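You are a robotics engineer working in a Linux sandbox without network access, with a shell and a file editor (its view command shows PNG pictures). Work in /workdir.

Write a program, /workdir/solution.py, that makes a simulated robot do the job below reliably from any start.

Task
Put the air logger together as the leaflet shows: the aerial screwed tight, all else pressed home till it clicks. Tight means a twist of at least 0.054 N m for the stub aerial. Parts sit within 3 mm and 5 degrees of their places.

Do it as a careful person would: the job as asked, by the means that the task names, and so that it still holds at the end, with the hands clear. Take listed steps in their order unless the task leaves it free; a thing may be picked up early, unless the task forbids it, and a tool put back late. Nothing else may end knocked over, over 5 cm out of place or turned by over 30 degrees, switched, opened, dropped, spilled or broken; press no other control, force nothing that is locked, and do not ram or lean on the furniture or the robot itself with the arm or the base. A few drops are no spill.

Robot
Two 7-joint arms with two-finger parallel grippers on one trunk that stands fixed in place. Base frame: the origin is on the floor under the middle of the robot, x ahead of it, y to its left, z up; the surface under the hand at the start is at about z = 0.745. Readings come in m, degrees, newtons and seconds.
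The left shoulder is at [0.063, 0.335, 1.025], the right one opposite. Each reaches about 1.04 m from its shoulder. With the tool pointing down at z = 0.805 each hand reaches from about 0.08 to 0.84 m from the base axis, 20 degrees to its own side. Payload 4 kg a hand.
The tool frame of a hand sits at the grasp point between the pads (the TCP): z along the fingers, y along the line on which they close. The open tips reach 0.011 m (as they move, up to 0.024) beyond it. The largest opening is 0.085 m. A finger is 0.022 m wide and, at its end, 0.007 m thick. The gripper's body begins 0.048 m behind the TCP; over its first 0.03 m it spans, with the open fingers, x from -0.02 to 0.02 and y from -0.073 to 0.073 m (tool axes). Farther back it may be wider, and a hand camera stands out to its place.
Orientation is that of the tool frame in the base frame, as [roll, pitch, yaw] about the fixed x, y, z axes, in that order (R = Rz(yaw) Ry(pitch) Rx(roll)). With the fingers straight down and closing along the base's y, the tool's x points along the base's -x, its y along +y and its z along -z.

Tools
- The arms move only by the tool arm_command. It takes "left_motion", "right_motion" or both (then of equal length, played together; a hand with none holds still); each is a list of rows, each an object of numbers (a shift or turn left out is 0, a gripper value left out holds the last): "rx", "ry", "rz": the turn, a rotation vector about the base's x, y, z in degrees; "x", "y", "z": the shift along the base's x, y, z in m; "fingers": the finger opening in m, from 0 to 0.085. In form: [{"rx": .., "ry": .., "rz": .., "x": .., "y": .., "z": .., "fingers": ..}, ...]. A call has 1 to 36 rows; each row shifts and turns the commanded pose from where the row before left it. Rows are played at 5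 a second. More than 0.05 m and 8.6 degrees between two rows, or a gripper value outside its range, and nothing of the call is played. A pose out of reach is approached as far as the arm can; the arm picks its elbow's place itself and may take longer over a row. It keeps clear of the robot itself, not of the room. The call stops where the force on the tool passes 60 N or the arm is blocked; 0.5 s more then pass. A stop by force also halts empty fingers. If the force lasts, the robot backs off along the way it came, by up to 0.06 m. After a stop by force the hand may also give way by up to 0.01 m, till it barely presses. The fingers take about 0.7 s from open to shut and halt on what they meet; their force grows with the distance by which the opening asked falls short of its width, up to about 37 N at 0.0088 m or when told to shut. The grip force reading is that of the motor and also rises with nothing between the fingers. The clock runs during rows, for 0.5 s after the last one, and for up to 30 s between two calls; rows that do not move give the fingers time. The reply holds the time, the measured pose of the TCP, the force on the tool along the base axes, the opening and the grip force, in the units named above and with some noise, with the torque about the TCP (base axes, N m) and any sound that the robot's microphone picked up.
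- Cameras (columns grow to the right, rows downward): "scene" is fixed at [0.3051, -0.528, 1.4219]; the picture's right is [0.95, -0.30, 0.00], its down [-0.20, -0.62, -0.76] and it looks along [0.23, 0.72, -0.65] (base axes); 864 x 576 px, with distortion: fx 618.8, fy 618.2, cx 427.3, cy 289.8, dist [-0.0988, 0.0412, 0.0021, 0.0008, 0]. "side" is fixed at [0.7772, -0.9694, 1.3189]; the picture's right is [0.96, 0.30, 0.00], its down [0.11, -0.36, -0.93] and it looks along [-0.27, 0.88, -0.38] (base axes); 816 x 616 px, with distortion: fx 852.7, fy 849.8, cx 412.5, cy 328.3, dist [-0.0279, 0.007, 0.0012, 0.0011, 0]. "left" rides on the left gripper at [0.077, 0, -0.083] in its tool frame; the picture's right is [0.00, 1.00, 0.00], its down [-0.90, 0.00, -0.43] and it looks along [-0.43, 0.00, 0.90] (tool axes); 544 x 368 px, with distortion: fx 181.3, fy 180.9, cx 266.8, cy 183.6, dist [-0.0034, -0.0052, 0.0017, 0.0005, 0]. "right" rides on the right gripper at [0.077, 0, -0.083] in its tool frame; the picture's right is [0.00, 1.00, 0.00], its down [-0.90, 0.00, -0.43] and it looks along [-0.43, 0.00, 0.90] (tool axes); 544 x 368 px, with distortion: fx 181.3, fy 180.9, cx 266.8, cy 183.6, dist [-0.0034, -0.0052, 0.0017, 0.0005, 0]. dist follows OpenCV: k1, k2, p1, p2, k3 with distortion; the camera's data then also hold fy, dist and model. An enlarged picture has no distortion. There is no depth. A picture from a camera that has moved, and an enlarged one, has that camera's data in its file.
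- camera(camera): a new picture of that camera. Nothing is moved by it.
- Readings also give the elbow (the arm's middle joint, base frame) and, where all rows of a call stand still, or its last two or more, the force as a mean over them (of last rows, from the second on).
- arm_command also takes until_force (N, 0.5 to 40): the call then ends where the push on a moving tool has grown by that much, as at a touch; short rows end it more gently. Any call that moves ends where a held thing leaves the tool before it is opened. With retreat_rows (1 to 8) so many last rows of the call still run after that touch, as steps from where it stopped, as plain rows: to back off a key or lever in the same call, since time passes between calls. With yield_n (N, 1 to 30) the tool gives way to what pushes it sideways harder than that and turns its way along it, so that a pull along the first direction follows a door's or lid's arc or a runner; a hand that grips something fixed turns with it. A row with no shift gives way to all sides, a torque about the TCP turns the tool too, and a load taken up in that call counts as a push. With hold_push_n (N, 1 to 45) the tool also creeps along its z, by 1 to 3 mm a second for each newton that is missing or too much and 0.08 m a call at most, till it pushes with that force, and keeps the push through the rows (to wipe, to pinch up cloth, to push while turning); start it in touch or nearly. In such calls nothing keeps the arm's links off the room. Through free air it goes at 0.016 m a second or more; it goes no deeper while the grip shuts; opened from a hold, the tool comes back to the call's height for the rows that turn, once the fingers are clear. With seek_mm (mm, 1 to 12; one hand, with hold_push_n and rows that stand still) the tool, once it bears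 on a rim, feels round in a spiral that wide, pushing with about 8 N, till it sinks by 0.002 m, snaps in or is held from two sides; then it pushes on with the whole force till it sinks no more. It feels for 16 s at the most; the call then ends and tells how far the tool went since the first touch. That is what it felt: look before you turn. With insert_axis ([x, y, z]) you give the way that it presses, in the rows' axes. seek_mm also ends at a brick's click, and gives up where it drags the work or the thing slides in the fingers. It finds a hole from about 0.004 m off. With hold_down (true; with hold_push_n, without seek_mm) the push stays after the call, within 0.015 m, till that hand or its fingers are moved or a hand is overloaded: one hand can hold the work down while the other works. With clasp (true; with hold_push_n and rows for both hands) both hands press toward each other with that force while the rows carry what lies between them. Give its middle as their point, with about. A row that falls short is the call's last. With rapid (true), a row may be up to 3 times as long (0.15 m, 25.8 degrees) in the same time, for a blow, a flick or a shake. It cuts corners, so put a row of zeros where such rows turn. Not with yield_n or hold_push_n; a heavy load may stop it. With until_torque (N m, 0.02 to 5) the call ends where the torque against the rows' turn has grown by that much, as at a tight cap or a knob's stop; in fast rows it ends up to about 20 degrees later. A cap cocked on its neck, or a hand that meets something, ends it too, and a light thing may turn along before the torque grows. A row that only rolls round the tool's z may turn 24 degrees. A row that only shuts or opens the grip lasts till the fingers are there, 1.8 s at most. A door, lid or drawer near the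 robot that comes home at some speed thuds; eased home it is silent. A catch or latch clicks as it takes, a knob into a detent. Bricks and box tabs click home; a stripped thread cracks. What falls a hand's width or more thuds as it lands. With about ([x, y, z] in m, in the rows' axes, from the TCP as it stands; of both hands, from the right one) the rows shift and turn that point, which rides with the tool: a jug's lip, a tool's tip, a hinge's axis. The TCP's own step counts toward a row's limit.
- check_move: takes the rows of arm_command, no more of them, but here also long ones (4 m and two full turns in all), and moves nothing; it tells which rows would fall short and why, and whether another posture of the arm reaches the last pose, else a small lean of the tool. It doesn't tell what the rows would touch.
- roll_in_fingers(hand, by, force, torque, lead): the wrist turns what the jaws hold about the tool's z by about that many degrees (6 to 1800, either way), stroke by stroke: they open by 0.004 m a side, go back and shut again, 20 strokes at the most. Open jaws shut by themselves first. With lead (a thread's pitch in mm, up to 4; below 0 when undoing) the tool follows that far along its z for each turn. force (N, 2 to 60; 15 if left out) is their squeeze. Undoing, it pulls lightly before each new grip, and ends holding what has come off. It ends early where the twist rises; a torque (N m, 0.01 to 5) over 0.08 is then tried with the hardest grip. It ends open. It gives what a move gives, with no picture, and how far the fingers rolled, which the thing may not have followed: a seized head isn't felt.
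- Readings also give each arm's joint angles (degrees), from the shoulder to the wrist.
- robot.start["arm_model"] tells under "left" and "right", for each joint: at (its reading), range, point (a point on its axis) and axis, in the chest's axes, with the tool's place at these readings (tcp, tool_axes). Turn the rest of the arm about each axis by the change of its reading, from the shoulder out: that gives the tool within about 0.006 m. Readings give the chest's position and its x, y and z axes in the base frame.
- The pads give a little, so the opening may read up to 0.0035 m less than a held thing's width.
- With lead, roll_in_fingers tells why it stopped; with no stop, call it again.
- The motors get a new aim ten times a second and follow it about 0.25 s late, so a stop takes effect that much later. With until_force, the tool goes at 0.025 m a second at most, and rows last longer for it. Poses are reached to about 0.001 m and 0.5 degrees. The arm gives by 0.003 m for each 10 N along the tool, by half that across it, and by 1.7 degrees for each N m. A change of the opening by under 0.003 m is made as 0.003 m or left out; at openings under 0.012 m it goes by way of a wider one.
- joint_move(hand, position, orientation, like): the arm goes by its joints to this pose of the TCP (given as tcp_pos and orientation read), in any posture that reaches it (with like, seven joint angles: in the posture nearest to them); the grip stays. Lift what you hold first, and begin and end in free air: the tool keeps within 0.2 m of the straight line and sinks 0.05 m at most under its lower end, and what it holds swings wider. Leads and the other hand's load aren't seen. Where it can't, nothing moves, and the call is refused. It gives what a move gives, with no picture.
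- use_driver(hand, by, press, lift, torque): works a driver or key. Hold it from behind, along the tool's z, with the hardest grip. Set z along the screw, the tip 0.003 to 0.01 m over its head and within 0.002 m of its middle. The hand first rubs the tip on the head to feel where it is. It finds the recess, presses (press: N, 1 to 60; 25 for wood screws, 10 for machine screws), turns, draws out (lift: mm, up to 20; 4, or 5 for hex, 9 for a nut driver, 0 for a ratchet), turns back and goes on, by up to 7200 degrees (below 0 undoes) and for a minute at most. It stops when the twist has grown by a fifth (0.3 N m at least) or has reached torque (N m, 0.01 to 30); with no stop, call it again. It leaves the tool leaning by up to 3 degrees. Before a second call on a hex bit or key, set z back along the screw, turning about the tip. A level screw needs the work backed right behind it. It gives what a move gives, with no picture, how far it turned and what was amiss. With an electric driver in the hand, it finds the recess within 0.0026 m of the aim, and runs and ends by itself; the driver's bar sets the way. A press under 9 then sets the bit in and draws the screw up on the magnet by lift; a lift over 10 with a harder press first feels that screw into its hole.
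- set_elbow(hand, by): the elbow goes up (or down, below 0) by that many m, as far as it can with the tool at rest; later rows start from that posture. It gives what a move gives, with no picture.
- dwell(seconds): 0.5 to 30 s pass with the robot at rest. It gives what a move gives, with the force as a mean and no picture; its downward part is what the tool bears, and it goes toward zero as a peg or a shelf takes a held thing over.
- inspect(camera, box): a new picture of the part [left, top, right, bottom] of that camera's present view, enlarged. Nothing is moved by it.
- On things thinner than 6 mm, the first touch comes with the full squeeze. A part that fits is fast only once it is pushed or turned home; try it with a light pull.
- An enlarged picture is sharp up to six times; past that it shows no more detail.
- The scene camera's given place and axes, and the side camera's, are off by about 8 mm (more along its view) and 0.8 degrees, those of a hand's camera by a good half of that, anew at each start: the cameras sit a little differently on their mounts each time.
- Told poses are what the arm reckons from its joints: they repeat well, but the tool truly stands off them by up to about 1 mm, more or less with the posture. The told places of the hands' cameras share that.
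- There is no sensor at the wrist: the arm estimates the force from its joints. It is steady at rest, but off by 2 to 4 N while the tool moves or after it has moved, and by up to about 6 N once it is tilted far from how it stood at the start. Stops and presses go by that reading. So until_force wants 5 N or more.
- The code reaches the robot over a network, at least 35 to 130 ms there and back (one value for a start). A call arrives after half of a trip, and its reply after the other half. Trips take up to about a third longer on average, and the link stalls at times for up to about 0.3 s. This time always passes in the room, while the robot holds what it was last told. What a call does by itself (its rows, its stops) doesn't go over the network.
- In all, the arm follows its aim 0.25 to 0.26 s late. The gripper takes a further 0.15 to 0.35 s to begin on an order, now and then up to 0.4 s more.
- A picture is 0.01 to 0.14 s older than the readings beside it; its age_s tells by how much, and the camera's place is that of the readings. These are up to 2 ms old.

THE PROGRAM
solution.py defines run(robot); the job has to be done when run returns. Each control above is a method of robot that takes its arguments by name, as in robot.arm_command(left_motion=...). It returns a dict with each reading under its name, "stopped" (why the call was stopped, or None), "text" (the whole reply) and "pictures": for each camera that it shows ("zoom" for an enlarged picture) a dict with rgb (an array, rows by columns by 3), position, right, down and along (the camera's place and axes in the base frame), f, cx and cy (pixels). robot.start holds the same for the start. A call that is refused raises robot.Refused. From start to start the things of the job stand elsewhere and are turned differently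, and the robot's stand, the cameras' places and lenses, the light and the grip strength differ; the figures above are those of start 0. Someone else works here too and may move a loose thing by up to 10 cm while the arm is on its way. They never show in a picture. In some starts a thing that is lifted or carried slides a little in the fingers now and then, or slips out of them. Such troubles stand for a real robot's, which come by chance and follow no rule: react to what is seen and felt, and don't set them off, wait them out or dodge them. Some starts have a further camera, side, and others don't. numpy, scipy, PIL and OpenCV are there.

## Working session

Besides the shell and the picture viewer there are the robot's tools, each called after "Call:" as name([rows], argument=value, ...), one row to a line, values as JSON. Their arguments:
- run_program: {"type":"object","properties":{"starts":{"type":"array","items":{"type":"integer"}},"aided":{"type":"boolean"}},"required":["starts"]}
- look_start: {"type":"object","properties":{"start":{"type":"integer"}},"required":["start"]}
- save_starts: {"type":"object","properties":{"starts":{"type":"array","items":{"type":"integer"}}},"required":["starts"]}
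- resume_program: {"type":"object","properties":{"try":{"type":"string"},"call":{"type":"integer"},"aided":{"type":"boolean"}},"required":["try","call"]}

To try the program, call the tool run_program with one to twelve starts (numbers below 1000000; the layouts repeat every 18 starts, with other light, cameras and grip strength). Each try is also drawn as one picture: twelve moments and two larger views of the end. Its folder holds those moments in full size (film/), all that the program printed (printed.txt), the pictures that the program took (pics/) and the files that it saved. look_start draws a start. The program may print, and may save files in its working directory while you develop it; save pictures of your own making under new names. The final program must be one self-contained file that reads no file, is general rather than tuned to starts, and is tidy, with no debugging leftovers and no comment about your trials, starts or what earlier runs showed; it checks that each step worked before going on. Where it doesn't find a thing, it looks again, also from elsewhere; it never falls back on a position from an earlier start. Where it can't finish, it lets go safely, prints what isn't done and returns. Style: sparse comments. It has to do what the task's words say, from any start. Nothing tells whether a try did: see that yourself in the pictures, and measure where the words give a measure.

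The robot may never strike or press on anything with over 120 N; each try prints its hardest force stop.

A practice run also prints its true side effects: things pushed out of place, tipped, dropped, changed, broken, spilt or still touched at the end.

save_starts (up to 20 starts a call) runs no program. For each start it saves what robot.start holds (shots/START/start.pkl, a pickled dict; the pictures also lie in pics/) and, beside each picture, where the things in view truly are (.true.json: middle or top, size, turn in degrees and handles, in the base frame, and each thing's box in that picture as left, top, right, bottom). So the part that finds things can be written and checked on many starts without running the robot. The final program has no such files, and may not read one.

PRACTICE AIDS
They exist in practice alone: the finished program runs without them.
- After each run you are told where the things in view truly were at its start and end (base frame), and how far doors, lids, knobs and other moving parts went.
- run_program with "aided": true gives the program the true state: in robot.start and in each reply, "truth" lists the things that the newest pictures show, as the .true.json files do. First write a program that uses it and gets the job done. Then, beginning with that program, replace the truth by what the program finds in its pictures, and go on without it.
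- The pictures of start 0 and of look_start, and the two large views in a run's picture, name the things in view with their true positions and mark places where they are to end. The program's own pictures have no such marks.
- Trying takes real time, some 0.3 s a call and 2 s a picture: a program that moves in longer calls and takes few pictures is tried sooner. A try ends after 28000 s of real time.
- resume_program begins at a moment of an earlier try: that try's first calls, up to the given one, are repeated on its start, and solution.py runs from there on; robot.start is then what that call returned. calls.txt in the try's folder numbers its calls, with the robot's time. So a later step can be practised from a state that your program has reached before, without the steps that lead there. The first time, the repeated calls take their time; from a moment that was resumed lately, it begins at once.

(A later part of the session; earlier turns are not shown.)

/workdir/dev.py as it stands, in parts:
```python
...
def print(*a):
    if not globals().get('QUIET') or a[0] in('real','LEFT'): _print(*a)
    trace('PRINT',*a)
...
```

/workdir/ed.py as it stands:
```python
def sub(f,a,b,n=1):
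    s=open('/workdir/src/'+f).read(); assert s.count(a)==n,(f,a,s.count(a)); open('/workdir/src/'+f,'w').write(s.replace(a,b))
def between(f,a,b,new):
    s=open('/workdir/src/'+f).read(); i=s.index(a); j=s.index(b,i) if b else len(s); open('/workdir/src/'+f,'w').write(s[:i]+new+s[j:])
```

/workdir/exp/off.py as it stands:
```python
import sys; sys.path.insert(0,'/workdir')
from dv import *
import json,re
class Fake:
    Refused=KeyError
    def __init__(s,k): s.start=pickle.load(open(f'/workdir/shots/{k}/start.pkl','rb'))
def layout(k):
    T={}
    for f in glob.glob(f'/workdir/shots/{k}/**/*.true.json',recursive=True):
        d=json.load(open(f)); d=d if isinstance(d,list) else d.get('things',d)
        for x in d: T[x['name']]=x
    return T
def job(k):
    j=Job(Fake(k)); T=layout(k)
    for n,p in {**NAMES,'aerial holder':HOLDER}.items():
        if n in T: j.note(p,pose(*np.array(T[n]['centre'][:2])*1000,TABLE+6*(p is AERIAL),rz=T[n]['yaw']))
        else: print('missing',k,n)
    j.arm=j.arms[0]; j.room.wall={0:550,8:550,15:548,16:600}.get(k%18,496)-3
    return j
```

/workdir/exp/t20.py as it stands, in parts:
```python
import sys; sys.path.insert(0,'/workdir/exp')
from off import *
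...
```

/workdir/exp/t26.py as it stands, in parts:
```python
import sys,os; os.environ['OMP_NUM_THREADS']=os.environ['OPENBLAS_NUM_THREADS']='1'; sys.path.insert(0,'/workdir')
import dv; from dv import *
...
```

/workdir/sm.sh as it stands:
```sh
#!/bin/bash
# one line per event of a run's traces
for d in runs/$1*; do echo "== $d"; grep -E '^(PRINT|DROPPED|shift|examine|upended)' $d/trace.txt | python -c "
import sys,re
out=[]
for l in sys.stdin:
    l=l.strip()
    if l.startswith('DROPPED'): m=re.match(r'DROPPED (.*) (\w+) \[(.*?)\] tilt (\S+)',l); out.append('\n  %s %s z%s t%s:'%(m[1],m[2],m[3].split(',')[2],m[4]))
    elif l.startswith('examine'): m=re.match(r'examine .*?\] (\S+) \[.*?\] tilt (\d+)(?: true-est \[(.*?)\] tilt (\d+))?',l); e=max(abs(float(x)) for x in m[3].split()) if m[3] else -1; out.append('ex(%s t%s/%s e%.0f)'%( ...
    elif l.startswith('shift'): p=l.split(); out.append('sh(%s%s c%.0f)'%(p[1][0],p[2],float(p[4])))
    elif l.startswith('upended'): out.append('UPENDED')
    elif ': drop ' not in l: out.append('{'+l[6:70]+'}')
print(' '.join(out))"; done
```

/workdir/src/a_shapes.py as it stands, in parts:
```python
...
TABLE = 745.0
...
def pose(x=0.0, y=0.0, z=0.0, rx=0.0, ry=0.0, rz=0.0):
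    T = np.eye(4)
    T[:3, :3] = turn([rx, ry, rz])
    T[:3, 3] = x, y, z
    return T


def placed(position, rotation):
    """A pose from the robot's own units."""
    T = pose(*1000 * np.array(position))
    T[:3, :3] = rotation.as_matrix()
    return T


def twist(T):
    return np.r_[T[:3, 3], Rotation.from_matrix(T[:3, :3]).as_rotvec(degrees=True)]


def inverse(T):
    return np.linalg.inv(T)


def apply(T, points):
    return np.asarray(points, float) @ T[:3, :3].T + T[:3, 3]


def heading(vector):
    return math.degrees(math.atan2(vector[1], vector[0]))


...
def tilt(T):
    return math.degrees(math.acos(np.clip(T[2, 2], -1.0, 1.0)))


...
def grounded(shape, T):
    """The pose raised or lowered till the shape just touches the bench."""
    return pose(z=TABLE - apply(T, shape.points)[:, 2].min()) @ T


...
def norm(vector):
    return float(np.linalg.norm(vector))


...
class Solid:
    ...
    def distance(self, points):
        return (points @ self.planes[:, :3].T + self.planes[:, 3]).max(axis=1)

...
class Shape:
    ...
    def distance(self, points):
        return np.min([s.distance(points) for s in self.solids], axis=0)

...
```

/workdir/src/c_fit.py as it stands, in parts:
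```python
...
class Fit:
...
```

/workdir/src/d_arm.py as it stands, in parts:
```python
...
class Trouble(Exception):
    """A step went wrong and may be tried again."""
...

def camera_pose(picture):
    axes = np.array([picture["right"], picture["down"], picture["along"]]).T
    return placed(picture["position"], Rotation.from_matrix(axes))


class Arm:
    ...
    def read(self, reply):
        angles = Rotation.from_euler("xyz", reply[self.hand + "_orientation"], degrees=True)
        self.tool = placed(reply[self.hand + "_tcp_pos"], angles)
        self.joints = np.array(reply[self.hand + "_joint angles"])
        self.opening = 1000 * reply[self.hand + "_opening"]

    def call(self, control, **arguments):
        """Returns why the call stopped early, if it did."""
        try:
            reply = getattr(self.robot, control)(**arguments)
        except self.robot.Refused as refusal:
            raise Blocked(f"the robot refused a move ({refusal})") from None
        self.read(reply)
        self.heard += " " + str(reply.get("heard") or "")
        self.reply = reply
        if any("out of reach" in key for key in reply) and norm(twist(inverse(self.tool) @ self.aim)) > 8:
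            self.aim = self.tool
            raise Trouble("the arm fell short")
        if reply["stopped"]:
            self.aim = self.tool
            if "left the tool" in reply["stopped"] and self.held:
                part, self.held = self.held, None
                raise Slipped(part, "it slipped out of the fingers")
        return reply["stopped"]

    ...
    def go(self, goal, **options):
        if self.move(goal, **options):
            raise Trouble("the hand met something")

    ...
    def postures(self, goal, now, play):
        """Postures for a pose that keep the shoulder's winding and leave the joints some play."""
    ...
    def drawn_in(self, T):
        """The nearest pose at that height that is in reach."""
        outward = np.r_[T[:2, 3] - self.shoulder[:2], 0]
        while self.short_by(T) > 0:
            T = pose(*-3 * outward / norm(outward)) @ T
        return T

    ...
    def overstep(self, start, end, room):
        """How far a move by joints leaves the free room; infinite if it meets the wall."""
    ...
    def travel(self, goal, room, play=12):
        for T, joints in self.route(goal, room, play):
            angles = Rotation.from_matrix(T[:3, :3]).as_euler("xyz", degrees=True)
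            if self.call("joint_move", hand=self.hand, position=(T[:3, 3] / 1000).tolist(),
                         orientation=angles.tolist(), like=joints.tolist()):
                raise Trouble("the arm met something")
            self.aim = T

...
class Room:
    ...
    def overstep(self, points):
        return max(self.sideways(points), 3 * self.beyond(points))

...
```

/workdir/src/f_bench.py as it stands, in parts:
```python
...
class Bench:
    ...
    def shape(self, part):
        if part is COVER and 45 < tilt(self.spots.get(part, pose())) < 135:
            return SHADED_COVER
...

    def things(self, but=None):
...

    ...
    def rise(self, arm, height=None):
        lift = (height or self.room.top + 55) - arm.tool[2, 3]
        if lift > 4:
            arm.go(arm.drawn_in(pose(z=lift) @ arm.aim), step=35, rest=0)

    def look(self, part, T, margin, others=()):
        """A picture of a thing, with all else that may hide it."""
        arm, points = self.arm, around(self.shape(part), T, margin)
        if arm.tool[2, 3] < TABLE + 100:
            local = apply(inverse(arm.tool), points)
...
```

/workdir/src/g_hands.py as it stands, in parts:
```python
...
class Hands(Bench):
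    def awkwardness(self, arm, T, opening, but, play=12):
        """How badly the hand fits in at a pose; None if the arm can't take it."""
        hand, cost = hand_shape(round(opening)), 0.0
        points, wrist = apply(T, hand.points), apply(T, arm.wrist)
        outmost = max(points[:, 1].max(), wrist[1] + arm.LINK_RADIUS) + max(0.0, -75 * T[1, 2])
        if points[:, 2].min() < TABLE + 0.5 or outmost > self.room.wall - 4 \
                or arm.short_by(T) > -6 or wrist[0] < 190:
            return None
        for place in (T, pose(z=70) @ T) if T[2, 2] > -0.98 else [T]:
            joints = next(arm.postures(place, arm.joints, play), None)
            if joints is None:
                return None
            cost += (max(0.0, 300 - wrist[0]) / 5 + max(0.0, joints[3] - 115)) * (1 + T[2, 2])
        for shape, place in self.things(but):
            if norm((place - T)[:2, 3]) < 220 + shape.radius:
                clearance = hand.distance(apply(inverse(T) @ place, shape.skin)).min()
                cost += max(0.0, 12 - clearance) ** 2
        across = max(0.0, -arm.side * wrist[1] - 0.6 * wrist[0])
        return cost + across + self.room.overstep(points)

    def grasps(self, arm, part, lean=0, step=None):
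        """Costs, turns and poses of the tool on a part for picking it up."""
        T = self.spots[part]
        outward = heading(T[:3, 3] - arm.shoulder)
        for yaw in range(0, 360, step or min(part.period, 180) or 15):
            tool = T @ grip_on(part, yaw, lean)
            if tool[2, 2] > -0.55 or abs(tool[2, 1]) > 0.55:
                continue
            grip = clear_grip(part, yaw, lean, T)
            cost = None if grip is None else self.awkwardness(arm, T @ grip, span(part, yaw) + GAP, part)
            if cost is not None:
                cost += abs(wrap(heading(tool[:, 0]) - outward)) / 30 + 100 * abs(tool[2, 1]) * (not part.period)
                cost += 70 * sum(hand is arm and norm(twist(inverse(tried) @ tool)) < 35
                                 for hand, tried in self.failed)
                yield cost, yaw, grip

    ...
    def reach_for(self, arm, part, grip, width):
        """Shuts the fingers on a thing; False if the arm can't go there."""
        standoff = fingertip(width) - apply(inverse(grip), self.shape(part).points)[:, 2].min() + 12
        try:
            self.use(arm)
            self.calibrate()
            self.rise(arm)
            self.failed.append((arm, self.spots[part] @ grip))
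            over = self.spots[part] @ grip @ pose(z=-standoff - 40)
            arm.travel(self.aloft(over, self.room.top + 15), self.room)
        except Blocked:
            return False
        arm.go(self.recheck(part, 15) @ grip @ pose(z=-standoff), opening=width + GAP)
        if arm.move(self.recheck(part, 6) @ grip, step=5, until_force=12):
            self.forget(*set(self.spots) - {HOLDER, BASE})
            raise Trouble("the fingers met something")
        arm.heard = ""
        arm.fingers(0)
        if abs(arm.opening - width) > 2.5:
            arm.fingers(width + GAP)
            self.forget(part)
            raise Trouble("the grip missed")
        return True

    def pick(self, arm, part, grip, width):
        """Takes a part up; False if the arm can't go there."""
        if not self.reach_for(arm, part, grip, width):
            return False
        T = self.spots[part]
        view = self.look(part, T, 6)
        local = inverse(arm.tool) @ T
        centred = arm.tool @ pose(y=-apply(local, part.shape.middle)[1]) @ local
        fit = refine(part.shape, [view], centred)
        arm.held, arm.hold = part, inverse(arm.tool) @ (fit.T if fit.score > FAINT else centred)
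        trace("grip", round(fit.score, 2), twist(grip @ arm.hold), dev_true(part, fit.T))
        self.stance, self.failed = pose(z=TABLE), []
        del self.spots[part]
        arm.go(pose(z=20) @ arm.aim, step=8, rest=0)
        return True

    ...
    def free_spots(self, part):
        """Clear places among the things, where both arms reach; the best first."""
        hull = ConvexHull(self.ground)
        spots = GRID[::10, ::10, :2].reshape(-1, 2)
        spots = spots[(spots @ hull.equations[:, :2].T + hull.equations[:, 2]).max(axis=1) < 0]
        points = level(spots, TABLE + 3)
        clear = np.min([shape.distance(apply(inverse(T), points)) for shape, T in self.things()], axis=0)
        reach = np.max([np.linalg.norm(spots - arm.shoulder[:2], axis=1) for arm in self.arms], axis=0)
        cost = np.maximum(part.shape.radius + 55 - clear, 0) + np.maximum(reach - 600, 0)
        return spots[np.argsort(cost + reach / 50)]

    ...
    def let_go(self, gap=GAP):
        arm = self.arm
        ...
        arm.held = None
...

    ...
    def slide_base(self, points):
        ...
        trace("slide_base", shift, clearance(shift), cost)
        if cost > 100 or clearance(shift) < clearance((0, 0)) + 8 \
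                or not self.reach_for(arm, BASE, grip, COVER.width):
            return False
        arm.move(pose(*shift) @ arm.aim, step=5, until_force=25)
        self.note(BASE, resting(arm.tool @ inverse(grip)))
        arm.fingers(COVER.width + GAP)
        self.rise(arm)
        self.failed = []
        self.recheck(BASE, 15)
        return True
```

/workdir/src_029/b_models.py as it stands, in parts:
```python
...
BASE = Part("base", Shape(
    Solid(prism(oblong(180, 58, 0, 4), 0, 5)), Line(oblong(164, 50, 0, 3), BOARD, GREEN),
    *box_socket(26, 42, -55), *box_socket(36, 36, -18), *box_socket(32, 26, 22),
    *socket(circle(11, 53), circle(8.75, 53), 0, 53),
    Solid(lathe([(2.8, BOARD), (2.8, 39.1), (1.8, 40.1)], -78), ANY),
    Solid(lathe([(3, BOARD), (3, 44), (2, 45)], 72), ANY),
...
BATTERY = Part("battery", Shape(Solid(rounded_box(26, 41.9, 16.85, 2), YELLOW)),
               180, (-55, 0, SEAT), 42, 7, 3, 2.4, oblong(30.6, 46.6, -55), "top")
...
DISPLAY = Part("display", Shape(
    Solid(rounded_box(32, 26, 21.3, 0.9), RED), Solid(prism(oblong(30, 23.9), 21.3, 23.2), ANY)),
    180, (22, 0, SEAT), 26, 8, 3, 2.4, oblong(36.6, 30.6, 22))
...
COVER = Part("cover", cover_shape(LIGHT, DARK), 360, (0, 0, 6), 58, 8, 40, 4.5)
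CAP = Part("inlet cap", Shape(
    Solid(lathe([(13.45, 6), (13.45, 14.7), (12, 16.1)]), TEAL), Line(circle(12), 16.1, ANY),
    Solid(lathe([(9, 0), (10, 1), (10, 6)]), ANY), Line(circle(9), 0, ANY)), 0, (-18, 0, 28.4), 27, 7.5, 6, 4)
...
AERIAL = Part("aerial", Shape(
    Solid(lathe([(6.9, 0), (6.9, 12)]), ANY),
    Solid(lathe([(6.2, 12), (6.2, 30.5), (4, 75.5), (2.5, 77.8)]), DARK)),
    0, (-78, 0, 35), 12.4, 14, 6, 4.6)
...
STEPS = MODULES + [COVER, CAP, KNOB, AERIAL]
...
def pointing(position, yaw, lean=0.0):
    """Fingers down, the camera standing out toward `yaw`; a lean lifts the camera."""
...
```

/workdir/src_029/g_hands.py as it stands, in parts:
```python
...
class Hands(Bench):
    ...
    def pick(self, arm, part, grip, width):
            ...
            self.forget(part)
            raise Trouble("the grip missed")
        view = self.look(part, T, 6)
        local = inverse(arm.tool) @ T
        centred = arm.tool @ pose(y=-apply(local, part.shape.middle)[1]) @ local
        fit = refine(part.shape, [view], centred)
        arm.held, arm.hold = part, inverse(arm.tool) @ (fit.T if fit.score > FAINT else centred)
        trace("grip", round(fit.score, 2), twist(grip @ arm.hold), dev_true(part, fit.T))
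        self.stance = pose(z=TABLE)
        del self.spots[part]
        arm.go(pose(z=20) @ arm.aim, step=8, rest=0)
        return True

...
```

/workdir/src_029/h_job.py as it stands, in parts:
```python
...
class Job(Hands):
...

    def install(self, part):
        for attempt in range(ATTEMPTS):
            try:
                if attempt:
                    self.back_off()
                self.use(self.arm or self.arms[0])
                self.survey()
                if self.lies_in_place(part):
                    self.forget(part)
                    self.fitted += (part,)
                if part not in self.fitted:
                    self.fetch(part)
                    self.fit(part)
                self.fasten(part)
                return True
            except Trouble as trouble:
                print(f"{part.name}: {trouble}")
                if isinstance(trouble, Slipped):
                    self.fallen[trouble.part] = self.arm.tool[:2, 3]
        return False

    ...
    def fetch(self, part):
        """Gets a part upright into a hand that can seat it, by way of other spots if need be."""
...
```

```bash
cd /workdir; ./sm.sh 030 | cut -c1-700; grep -h 'SLID\|^slide_base' runs/030_*/trace.txt
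```

```text
== runs/030_start10

  battery carry z 0.753 t0: ex(0.96 t0/0 e1) 
  dust sensor carry z 0.76 t26: ex(0.95 t26/26 e0) sh(l0 c30) 
  display lift z 0.757 t0: ex(0.93 t1/0 e0) 
  gas sensor carry z 0.754 t0: ex(0.35 t70/0 e87) ex(0.89 t0/0 e0) 
  cover carry z 0.759 t0: ex(0.42 t0/0 e15) ex(0.96 t0/0 e0) 
  inlet cap carry z 0.753 t0: ex(0.92 t1/0 e0) 
  menu knob carry z 0.753 t0: ex(0.96 t1/0 e0) 
  aerial carry z 0.751 t93: ex(0.38 t91/93 e57) ex(0.36 t105/93 e6) ex(0.75 t93/93 e1) sh(l90 c5) sh(l50 c1) {LEFT []} {real 1616 cpu 189 pictures 197}
== runs/030_start4

  battery base z 0.76 t18: ex(1.0 t19/18 e1) sh(l0 c8) {battery: it slipped out of the fingers} ex(1.0 t1/0 e1) 
  dust sensor carry z 0.753 t0: ex(0.89 t0/0 e1) {display: the display is not where it was} 
  display carry z 0.765 t87: ex(0.94 t87/87 e0) sh(r90 c86) {display: it slipped out of the fingers} ex(0.9 t89/90 e1) sh(r90 c1) sh(r90 c1) sh(r90 c1) {display: it slipped out of the fingers} ex(0.9 t89/90 e1) sh(r90 c1) sh(r90 c1) sh(r90 c1) sh(r90 c1) sh(r90 c1) sh(r90 c1) sh(r90 c1) {display: no arm reaches both it and its place} sh(r90 c1) sh(r90 c1) sh(r90 c1) {display: it slipped out of the fingers} ex(0.94 t0/0 e1) 
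  gas sensor lift z 0.754 t0: ex(0.9 t0/0 e0) 
  cover carry z 0.767 t17: ex(0.96 t17/17 e1) sh(l0 c2) 
  inlet cap base z 0.753 t180: ex(0.88 t179/180 e1) sh(l180 c24) {inlet cap: it slipped out of the fingers} ex(0.87 t179/180 e1) sh(l140 c3) sh(l50 c3) {inlet cap: the arm fell short} {inlet cap: the arm fell short} {inlet cap: the arm fell short} {inlet cap: the arm fell short} 
  menu knob base z 0.787 t0: ex(1.0 t2/0 e1) sh(r0 c51) 
  aerial base z 0.751 t93: ex(0.47 t124/93 e20) ex(0.44 t90/93 e124) ex(0.41 t103/93 e98) ex(0.8 t93/93 e0) sh(l140 c36) {REFUSED joint_move it found no way there; nothing moved left [0.} sh(l50 c3) {LEFT []} {real 2356 cpu 240 pictures 304}
== runs/030_start6

  battery carry z 0.753 t0: ex(0.42 t5/0 e11) ex(0.97 t2/0 e1) 
  dust sensor base z 0.761 t31: ex(0.96 t32/31 e1) {dust sensor: the dust sensor is not where it was} ex(0.93 t1/0 e1) 
  display carry z 0.757 t0: ex(0.99 t0/0 e1) 
  gas sensor lift z 0.754 t0: ex(0.91 t0/0 e1) 
  cover carry z 0.759 t0: ex(0.9 t1/0 e1) sh(r0 c0) 
  inlet cap base z 0.788 t0: ex(0.83 t1/0 e0) sh(l0 c6) 
  menu knob carry z 0.753 t0: ex(0.96 t2/0 e1) 
  aerial lift z 0.79 t0: ex(0.93 t0/0 e0) {LEFT []} {real 1369 cpu 139 pictures 187}
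== runs/030_start7
{battery: the battery is not where it was} 
  battery base z 0.763 t6: ex(0.99 t6/6 e0) sh(l0 c1) 
  dust sensor carry z 0.753 t0: ex(1.0 t1/0 e0) 
  display carry z 0.757 t0: ex(0.94 t0/0 e0) 
  gas sensor lift z 0.754 t0: ex(0.92 t1/0 e0) 
  cover carry z 0.765 t12: ex(0.97 t12/12 e1) sh(l0 c2) 
  inlet cap carry z 0.753 t0: ex(0.91 t0/0 e1) sh(l20 c0) 
  menu knob base z 0.787 t0: ex(1.0 t0/0 e0) sh(l0 c40) 
  aerial carry z 0.751 t93: ex(0.9 t93/93 e1) sh(l50 c38) {LEFT []} {real 1462 cpu 124 pictures 186}
== runs/030_start8

  battery base z 0.763 t6: ex(0.97 t6/6 e0) sh(l0 c0) 
  dust sensor carry z 0.753 t0: ex(0.95 t0/0 e1) 
  display lift z 0.757 t0: ex(0.91 t1/0 e1) 
  gas sensor carry z 0.754 t0: ex(0.91 t0/0 e0) 
  cover carry z 0.776 t11: ex(0.97 t11/11 e1) sh(l0 c3) 
  inlet cap base z 0.788 t0: ex(0.83 t0/0 e1) sh(l0 c7) 
  menu knob lift z 0.753 t0: ex(1.0 t1/0 e0) 
  aerial carry z 0.751 t93: ex(0.48 t89/93 e1) ex(0.7 t93/93 e1) sh(l90 c6) sh(l90 c1) sh(l90 c1) sh(l90 c1) sh(l90 c1) sh(l90 c1) {aerial: no arm reaches both it and its place} sh(l90 c1) sh(l90 c1) sh(l90 c1) sh(l90 c1) sh(l90 c1) sh(l90 c1) sh(l90 c1) {aerial: no arm reaches both it and its place} sh(l90 c1) sh(l90 c1) sh(l90 c1) sh(l90 c1) sh(l90 c1) sh(l90 c1) sh(l90 c1) {aerial: no arm reaches both it and its place} sh(l90 c1) sh(l90 c1) sh(l90 c1) sh(l90 c1) sh(l90 c1) sh(l90 c1) sh(l90 c1) {aerial: no arm reaches both it and its place} sh(l90 c1) sh(l90 c1) sh(l90 c1) sh(l90 c1) sh(l90 c1) sh(l90 c1) sh(l90 c1) {aerial: no arm reaches both it and its place} sh(l90 c1) sh(l90 c1) sh(l
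== runs/030_start9

  battery carry z 0.753 t0: ex(0.33 t11/0 e10) ex(1.0 t3/0 e1) 
  dust sensor base z 0.763 t29: ex(0.92 t29/29 e0) sh(l0 c29) {dust sensor: the dust sensor is not where it was} ex(0.86 t13/12 e0) sh(l0 c9) {display: it slipped out of the fingers} ex(0.92 t0/0 e1) 
  display carry z 0.757 t180: ex(0.24 t84/180 e131) ex(0.99 t180/180 e1) sh(l180 c1) sh(l140 c18) sh(l90 c21) sh(l90 c6) sh(l90 c6) sh(l90 c6) {display: it slipped out of the fingers} ex(0.93 t89/90 e0) {display: the display is not where it was} ex(0.96 t89/90 e0) sh(l90 c33) sh(l90 c6) sh(l90 c6) sh(l90 c6) sh(l90 c6) sh(l90 c6) sh(l90 c6) {display: no arm reaches both it and its place} sh(l90 c6) sh(l90 c6) sh(l90 c6) sh(l90 c6) sh(l90 c6) sh(l90 c6) sh(l90 c6) {display: no arm reaches both it and its place} sh(l90 c6) sh(l90 c6) sh(l90 c6) sh(l90 c6) sh(l90 c6) sh(l90 c6) sh(l90 c6) {display: no arm reaches both it and its place} {LEFT ['display', 'gas sensor', 'cover', 'inlet cap', 'menu
slide_base [-27.72  11.48] 31.12501167369834 0.0
SLID True
slide_base [30.  0.] 32.9133196987582 0.0
SLID True
slide_base [-30.   0.] 32.93064431701373 0.0
SLID True
slide_base [30.  0.] 31.92440839617484 0.0
slide_base [-30.   0.] 32.8450483078703 0.0
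SLID True
slide_base [30.  0.] 13.162665038769205 0.0
slide_base [ 11.48 -27.72] 15.32849434228308 0.0
SLID True
slide_base [11.48 27.72] 8.656621311236265 0.0
SLID False
slide_base [30.  0.] 10.866522009698429 0.0
SLID False
slide_base [30.  0.] 11.040233104043182 0.0
SLID True
slide_base [-11.48 -27.72] 32.90941294395225 0.0
SLID True
slide_base [-11.48 -27.72] 32.88080387050759 0.0
SLID True
slide_base [11.48 27.72] 43.66894963843377 0.0
slide_base [-11.48 -27.72] 16.41253993863137 0.0
SLID True
```

```bash
cd /workdir; awk '/DROPPED aerial/{f=1} f' runs/030_start8/trace.txt | sed -n 38,80p | cut -c1-200; grep -B7 -m2 'fell short' runs/030_start4/trace.txt | cut -c1-420
```

```text
recheck aerial 0.61 [525.04  61.12 752.55 -22.74 -90.49 -21.75] [-0.01 -6.15  0.09] true-est [0.21 0.51 0.18] tilt 93
  [501] 972s pick/reach_for l [510.2  69.6 771.5] [179.8, 2.5, 151.7] o=26.8 F=[-0.1, 0.3, 0.7] {'until_force': 12}   
  [502] 974s reach_for/fingers l [510.2  69.5 771.6] [179.9, 2.5, 151.7] o=13.5 F=[-0.1, 0.3, 0.7]    
grip 0.53 [-0.03  0.22 -0.24  0.7  -0.05  0.07] true-est [0.07 0.37 0.18] tilt 93
  [504] 975s shift/pick l [509.9  69.  791.7] [179.8, 2.5, 151.7] o=13.5 F=[0.2, -0.2, -0.2]    
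shift left 90 180 5.923770468417873 aerial
put_down 0.0 [ 400.      0.    751.9  -127.28    0.   -127.28]
  [505] 977s carry/rise l [510.1  69.  828.4] [179.8, 2.5, 151.7] o=13.5 F=[0.6, -0.4, 0.5]    
carry 0 2
  [506] 985s travel/travel l [416.1   0.5 828.8] [179.9, -0.1, -1.0] o=13.5 F=[0.7, -0.5, 0.6]  q=[ 54  38  18  97 -16  47 -28]  
  [507] 986s shift/put_down l [416.7  -0.2 783.7] [179.9, -0.1, -0.9] o=13.5 F=[0.2, 0.2, 1.4]    
regauge (0.95, [-0.01, -0.04, 0.0, -0.0]) (0.98, [-0.01, -0.05, 0.12, -0.0]) (0.98, [-0.43, -0.07, 0.8, -1.94]) (0.95, [-0.01, -0.04, 0.0, -0.0]) true-est [-0.39  0.32  0.07] tilt 90
  [509] 987s shift/put_down l [416.5   0.  779.5] [179.9, -0.1, -0.9] o=13.5 F=[0.3, 0.0, 0.9]    
  [510] 989s release/lower l [416.1  -0.4 771.3] [179.9, -0.1, -0.9] o=13.5 F=[-0.2, -0.4, 2.4] {'until_force': 5}  STOP stopped in row 7 (left hand): the force on the tool changed by as much as was a
  [511] 990s put_down/release l [416.1  -0.4 771.3] [179.9, -0.1, -0.9] o=13.5 F=[-0.2, -0.4, 2.1]    
  [512] 992s let_go/fingers l [416.1  -0.4 771.3] [179.9, -0.1, -0.9] o=27.6 F=[-0.2, -0.4, 2.0]    
  [513] 993s release/let_go l [416.3  -0.7 811.3] [179.9, -0.1, -0.9] o=27.6 F=[0.3, -0.9, 0.9]    
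  [514] 994s reach_for/rise l [415.6  -0.4 895.1] [179.8, -0.2, -0.8] o=27.6 F=[-0.2, -0.4, -0.3]    
  [515] 998s travel/travel l [ 239.7  390.6 1060.2] [179.9, 0.1, 0.0] o=27.6 F=[0.4, -1.6, 0.6]  q=[ 11 -18  20 118   6  80   7]  
  [516] 1004s travel/travel r [478.2 170.8 960. ] [-179.9, -0.2, -69.3] o=85.3 F=[-1.4, 1.1, 0.3]  q=[  56   54   20   38  -16   90 -113]  
calib view 0.92 [484.16 173.52 743.85  -0.07   0.24 160.97]
  [518] 1010s travel/travel r [479.  170.6 890.1] [179.9, 0.2, 10.3] o=85.3 F=[-0.2, 1.2, 0.8]  q=[ 56  56  18  47 -15  79 -33]  
calib view 0.94 [476.17 176.35 743.6    0.64   0.57 160.81]
  [520] 1016s travel/travel r [478.  170.2 960.4] [179.8, -0.1, 90.7] o=85.3 F=[-0.6, 1.4, 0.6]  q=[ 55  53  18  39 -14  89  46]  
calib view 0.93 [471.66 169.27 744.23   0.18  -0.16 160.89]
  [522] 1023s travel/travel r [478.8 170.6 890.3] [-179.9, -0.2, 170.3] o=85.3 F=[-0.4, 0.5, 0.2]  q=[ 56  56  16  47 -14  79 127]  
calib view 0.95 [477.91 163.69 744.12   0.06  -0.   160.88]
calib [ 6.28 -0.14 -1.29  0.05  0.08 -0.06] [478.3  170.26 745.     0.02   0.01 161.  ] 0.14943438543637336
  [524] 1025s reach_for/rise r [478.9 170.4 895.4] [-180.0, -0.1, 170.3] o=85.3 F=[-0.8, 0.7, -0.8]    
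  [525] 1032s travel/travel r [ 239.3 -390.2 1059.4] [180.0, -0.2, -0.1] o=85.3 F=[-0.7, 0.8, -0.1]  q=[ 10 -19  19 118   6  80   7]  
  [526] 1035s travel/travel l [422.   -0.9 878.5] [-179.8, -0.1, -0.1] o=27.6 F=[0.7, -0.1, 1.0]  q=[ 55  35  20  92 -14  55 -30]  
recheck aerial 0.62 [400.19   0.17 751.9  127.19  -0.19 127.19] [ 0.   -0.17 -0.  ] true-est [-0.09 -0.05 -0.9 ] tilt 93
  [528] 1037s pick/reach_for l [422.2  -0.4 795.1] [-179.9, -0.1, 0.0] o=27.6 F=[-0.1, 0.0, 1.7]    
recheck aerial 0.59 [400.36   0.34 751.9  127.21  -0.16 127.21] [-0.   -0.18 -0.  ] true-est [-0.26 -0.25 -0.9 ] tilt 93
  [530] 1039s pick/reach_for l [421.9   0.2 770.8] [-179.9, -0.1, 0.0] o=27.6 F=[0.5, -0.3, 1.7] {'until_force': 12}   
  [531] 1041s reach_for/fingers l [422.    0.1 771. ] [-179.9, -0.1, 0.0] o=13.5 F=[0.5, -0.4, 1.8]    
grip 0.49 [ 0.23  0.11  0.24  0.46 -0.1  -0.1 ] true-est [-0.17 -0.33 -0.9 ] tilt 93
  [533] 1042s shift/pick l [422.2  -0.1 791.7] [-179.9, -0.1, -0.1] o=13.5 F=[0.6, -0.1, 0.3]    
shift left 90 180 1.487824634824713 aerial
put_down 0.0 [ 400.      0.    751.9  -127.28    0.   -127.28]
  [534] 1045s carry/rise l [421.6   0.2 827.4] [-179.9, -0.1, 0.0] o=13.5 F=[0.3, 0.3, 0.5]    
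carry 0 1
  [535] 1046s shift/put_down l [421.2   0.1 782.9] [-179.8, 0.0, -0.6] o=13.5 F=[0.7, 0.0, 1.5]    
  [722] 1333s shift/put_down l [433.6  20.1 775. ] [-179.9, -50.1, 179.7] o=26.7 F=[-3.5, 2.5, -1.6]    
  [723] 1335s release/lower l [433.3  20.3 768.7] [-179.9, -50.1, 179.7] o=26.7 F=[-3.3, 2.4, -0.1] {'until_force': 5}  STOP stopped in row 6 (left hand): the force on the tool changed by as much as was asked; the commanded pose now li 
  [724] 1336s put_down/release l [433.3  20.3 768.7] [-179.9, -50.1, 179.7] o=26.7 F=[-3.3, 2.5, -0.5]    
  [725] 1337s let_go/fingers l [433.3  20.3 768.7] [-179.9, -50.1, 179.7] o=41.2 F=[-3.1, 2.4, -0.8]    
  [726] 1339s release/let_go l [463.4  20.5 794.9] [-179.9, -50.1, 179.8] o=41.2 F=[-2.8, 3.8, -1.2]    
plan left -19.872696216003643 90
  [727] 1340s reach_for/rise l [464.1  21.5 851.3] [-179.4, -49.4, 179.8] o=41.2 F=[-1.7, 2.4, -1.7]    {'left hand out of reach, approached as far as the arm can': 'row 2 (row 2: joint 6 at its end (1 is at the shoulder); short by 0.01 m and 1.0 degrees)'}
PRINT inlet cap: the arm fell short
  [728] 1342s back_off/fingers l [464.1  21.4 851.3] [-179.4, -49.4, 179.8] o=49.3 F=[-1.9, 2.3, -1.7]    
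  [729] 1342s back_off/rise l [464.5  21.4 862.3] [-179.1, -49.2, 179.6] o=49.3 F=[-2.4, 3.5, -2.5]    {'left hand out of reach, approached as far as the arm can': 'row 1 (row 1: joint 6 at its end (1 is at the shoulder); short by 0.011 m and 1.0 degrees)'}
PRINT inlet cap: the arm fell short
```

```bash
cd /workdir; python - <<'E'
from ed import *
sub('d_arm.py','''def camera_pose(''','''class Short(Trouble):
    """The arm came to the end of its reach or of a joint."""


def camera_pose(''')
sub('d_arm.py','raise Trouble("the arm fell short")','raise Short("the arm fell short")')
sub('f_bench.py','''        if lift > 4:
            arm.go(arm.drawn_in(pose(z=lift) @ arm.aim), step=35, rest=0)
''','''        if lift > 4:
            goal = pose(z=lift) @ arm.aim
            try:
                arm.go(arm.drawn_in(goal), step=35, rest=0)
            except Short:
                arm.go(arm.drawn_in(pointing(goal[:3, 3], heading(goal[:, 0]))), rest=0)
''')
sub('g_hands.py','''        for place in (T, pose(z=70) @ T) if T[2, 2] > -0.98 else [T]:
''','''        hover = T @ pose(z=-90)
        hover[2, 3] = max(hover[2, 3], self.room.top + 40)
        for place in (T, arm.drawn_in(hover)) if T[2, 2] > -0.98 else [T]:
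''')
sub('g_hands.py','''        return cost + across + self.room.overstep(points)
''','''        cost += 70 * sum(user is arm and norm(twist(inverse(tried) @ T)) < 35
                         for user, tried in self.failed)
        return cost + across + self.room.overstep(points)
''')
sub('g_hands.py','''                cost += 70 * sum(hand is arm and norm(twist(inverse(tried) @ tool)) < 35
                                 for hand, tried in self.failed)
''','')
sub('g_hands.py','''            raise Trouble("the grip missed")
        return True
''','''            raise Trouble("the grip missed")
        self.failed.pop()
        return True
''')
sub('g_hands.py','''        self.stance, self.failed = pose(z=TABLE), []
''','''        self.stance = pose(z=TABLE)
''')
sub('g_hands.py','''        self.failed = []
        self.recheck(BASE, 15)
''','''        self.recheck(BASE, 15)
''')
sub('h_job.py','''    def install(self, part):
''','''    def install(self, part):
        self.failed = []
''')
sub('g_hands.py','''-75 * T[1, 2]''','''-90 * T[1, 2]''')
E
grep -n 'DROPPED display' -A60 runs/030_start9/trace.txt | grep -v '  \[' | head -30 | cut -c1-160; cat > exp/t30.py <<'E'
import sys,os; os.environ['OMP_NUM_THREADS']=os.environ['OPENBLAS_NUM_THREADS']='1'; sys.path.insert(0,'/workdir/exp')
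from off import *
import dv; dv.trace=lambda *a:None
# kinematic simulation of the recovery plan: no pictures, perfect moves
class Sim(Job):
    def use(s,arm):
        if arm is not s.arm: s.log.append('swap')
        Job.use(s,arm)
    def calibrate(s): pass
    def recheck(s,part,r,o=()): return s.spots[part]
    def regauge(s): return True
    def look(s,*a): return None
    def release(s): s.let_go()
dv.refine=lambda shape,views,T,*a,**k: Fit(T,1.0)
dv.dev_true=lambda *a:''
def rig(j):
    for arm in j.arms:
        def call(control,arm=arm,**a):
            if control=='joint_move':
                arm.joints=np.array(a['like']); arm.tool=placed(a['position'],Rotation.from_euler('xyz',a['orientation'],degrees=True))
            else:
                for r in a[arm.hand+'_motion']:
                    if 'fingers' in r: arm.opening=r['fingers']*1000 or j.want
                if norm(twist(inverse(arm.tool)@arm.aim))>1:
                    q=min(arm.postures(arm.aim,arm.joints,0),key=lambda q:abs(q-arm.joints).max(),default=None)
                    if q is None: j.log.append('SHORT'); arm.aim=arm.tool; raise Short('short')
                    arm.joints=q; arm.tool=arm.aim
        arm.call=call
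    reach=j.reach_for
    def reach_for(arm,part,grip,width):
        j.want=width; ok=reach(arm,part,grip,width)
        j.log.append((arm.hand[0]+'%.0f'%(180-tilt(grip))) if ok else 'B'); return ok
    j.reach_for=reach_for
rng=np.random.default_rng(int(sys.argv[1]))
for k in range(int(sys.argv[1]),18,2):
    out=[]
    for part,way in ((AERIAL,pose(ry=93)),(DISPLAY,pose(ry=180)),(CAP,pose(ry=180)),(BATTERY,pose(rx=90)),(COVER,pose(ry=180))):
        j=job(k); j.__class__=Sim; j.log=[]; rig(j)
        j.fitted=tuple(STEPS[:STEPS.index(part)]); P=j.spots[part][:2,3]; B=j.spots[BASE][:2,3]
        for p in j.fitted+(part,): j.spots.pop(p)
        for _ in range(200):
            xy=P+(B-P)*rng.uniform(0,1)+rng.normal(0,25,2)
            T=grounded(part.shape,pose(*xy,rz=rng.uniform(0,360))@way@pose(*-part.shape.middle))
            sk=apply(T,part.shape.skin)
            if min(s.distance(apply(inverse(X),sk)).min() for s,X in j.things())>1 and sk[:,1].max()<490: break
        j.spots[part]=T; j.rise(j.arm); j.arm.travel(pointing((*xy,910),0),j.room)
        try: j.fetch(part)
        except Trouble as t: j.log.append('FAIL '+str(t))
        out.append(part.name[:4]+':'+' '.join(j.log))
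    print(k,' | '.join(out),flush=True)
E
(timeout 560 python exp/t30.py 0 > exp/o0.txt 2>&1 & timeout 560 python exp/t30.py 1 > exp/o1.txt 2>&1; wait); cat exp/o?.txt | grep -v missing
```

```text
271:DROPPED display carry [0.292, 0.023, 0.757] tilt 180 tool [393.4  47.9 893.9]
272-PRINT display: drop carry 180
277-fallen (0.23, 84) (0.2, 0) (0.19, 161) (0.19, 90) (0.19, 0) (0.18, 85) (0.17, 91) (0.17, 6)
278-examine display [393.4  47.9] 0.24 [411.84  51.27 763.32  57.92  70.82  70.77] tilt 84 true-est [-131.34  -29.26   -7.52] tilt 180
283-wall 494.0 0.10349836349487306
287-fallen (0.98, 180) (0.98, 180) (0.98, 180) (0.98, 180) (0.78, 2) (0.78, 2) (0.78, 2) (0.78, 2)
288-examine display [292.  22.] 0.99 [ 291.63   22.34  768.66  -12.64 -179.32   -0.36] tilt 180 true-est [ 0.41  0.61 -0.06] tilt 180
290-recheck display 1.0 [ 291.6    22.68  768.31  -12.53 -179.33   -0.36] [ 0.09  0.33 -0.07] true-est [0.45 0.27 0.29] tilt 180
292-recheck display 1.0 [ 291.61   23.01  768.31  -12.48 -179.33   -0.36] [ 0.03  0.33 -0.03] true-est [ 0.43 -0.06  0.29] tilt 180
295-grip 1.0 [ 0.04 -0.53  0.56 -0.01 -0.05 -0.18] true-est [-0.1   0.02  0.29] tilt 180
297-shift left 180 90 1.4770010895006427 display
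298-put_down 15.674718233881071 [ 300.     60.    768.2   -46.59 -173.87    0.  ]
300-carry 0 2
303-regauge (1.0, [0.01, -0.06, -0.01, 0.0]) (1.0, [0.02, -0.06, -0.08, 0.0]) (0.9, [1.49, -0.03, -1.38, -6.91]) (1.0, [0.01, -0.06, -0.01, 0.0]) true-est [-0.1
311-recheck display 1.0 [300.2   59.42 768.2   46.76 173.82   0.  ] [-0.46 -0.4   0.11] true-est [-0.2  -0.42  0.4 ] tilt 180
313-recheck display 0.79 [ 300.75   59.86  768.2   -46.55 -173.88   -0.  ] [-0.25  0.65 -0.14] true-est [-0.75 -0.86  0.4 ] tilt 180
316-grip 0.37 [-0.   -0.85  0.18  0.1   0.   -0.12] true-est [-1.49 -2.51  0.4 ] tilt 180
318-shift left 140 90 18.03568866793627 display
319-put_down 592.8622254612392 [400.   160.   758.   -52.38 -90.73  90.73]
321-carry 0 3
325-regauge (0.35, [-0.03, -0.07, -0.02, 0.0]) (1.0, [0.0, -0.09, -0.84, 0.01]) (0.92, [0.13, -0.08, -1.06, 0.62]) (1.0, [0.0, -0.09, -0.84, 0.01]) true-est [-0
0 aeri:l0 l90 l50 l0 | disp:l180 l140 l50 l0 | inle:l140 l50 l0 | batt:l90 l50 l0 | cove:swap r140 r35 swap l0
2 aeri:l90 l50 l0 | disp:l140 l50 l0 | inle:l140 l50 l0 | batt:l90 l50 l0 | cove:l180 l140 l35 l0
4 aeri:l140 l50 l0 | disp:l140 l50 swap r0 | inle:l180 l140 l50 l0 | batt:swap r50 r0 | cove:l140 l35 l0
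6 aeri:l0 l50 l0 | disp:l140 l50 l0 | inle:l140 l50 l0 | batt:l50 l0 | cove:l180 l140 swap r35 r0
8 aeri:l90 l50 l0 | disp:l180 l140 l50 l0 | inle:l140 l50 l0 | batt:l0 l50 l0 | cove:swap r140 r35 r0
10 aeri:l50 l0 | disp:l130 l50 l0 l0 | inle:l140 l50 l0 | batt:l90 l50 l0 | cove:l180 l140 l35 l0
12 aeri:l50 l0 | disp:swap r140 r90 r50 swap l0 | inle:l140 l50 l0 | batt:l0 swap r50 swap l0 | cove:l180 l140 l35 l0
14 aeri:l90 l50 l0 | disp:l140 l50 l0 | inle:l140 l50 l0 | batt:l50 l0 | cove:swap r140 r90 r35 r0
16 aeri:l90 l50 swap r0 | disp:l140 l90 l50 l0 | inle:l0 l140 l50 l0 | batt:l90 l50 l0 | cove:l130 l35 SHORT FAIL short
1 aeri:l90 l50 l0 | disp:l140 l50 l0 | inle:l180 l140 l50 l0 | batt:l50 l0 | cove:l180 l140 l50 FAIL no clear spot to put it down
3 aeri:l50 l0 | disp:l140 l50 l0 | inle:l140 l50 l0 | batt:l90 l50 l0 | cove:l140 l50 l0
5 aeri:l90 l50 l0 | disp:l140 l50 l0 | inle:l140 l50 l0 | batt:l50 l0 | cove:l180 l140 l50 l0
7 aeri:l50 l0 | disp:l140 l50 l0 | inle:l140 l50 l0 | batt:l90 l50 l0 | cove:l140 l35 l0
9 aeri:l0 l90 l50 l0 | disp:l180 l140 l90 l50 l0 | inle:l180 l140 l50 l0 | batt:l90 l50 l0 | cove:l180 l140 l50 SHORT FAIL short
11 aeri:l0 l90 l50 l0 | disp:l130 l40 l0 | inle:l140 l50 l0 | batt:l50 l0 | cove:swap r140 r35 r0
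13 aeri:l90 l50 l0 | disp:l140 l50 l0 | inle:l140 l50 l0 | batt:l90 l50 l0 | cove:l140 l50 l0
15 aeri:l90 l50 l0 | disp:l140 l50 l0 | inle:l140 l50 l0 | batt:l90 l50 l0 | cove:l130 l35 l0
17 aeri:l90 l50 l0 | disp:l180 l140 l50 l0 | inle:l140 l90 l50 l0 | batt:l90 l50 l0 | cove:l180 l140 l35 l0
```

```bash
cd /workdir; python - <<'E'
from ed import *
sub('g_hands.py','''        hull = ConvexHull(self.ground)
''','''        near = min(x for x, _ in self.ground)
        hull = ConvexHull([*self.ground, (near, -100), (near, self.room.wall - 130)])
''')
sub('g_hands.py','''[:27:3]''','''[:52:4]''')
E
python build.py; cp -r src src_031
```

```text
1985 lines
```

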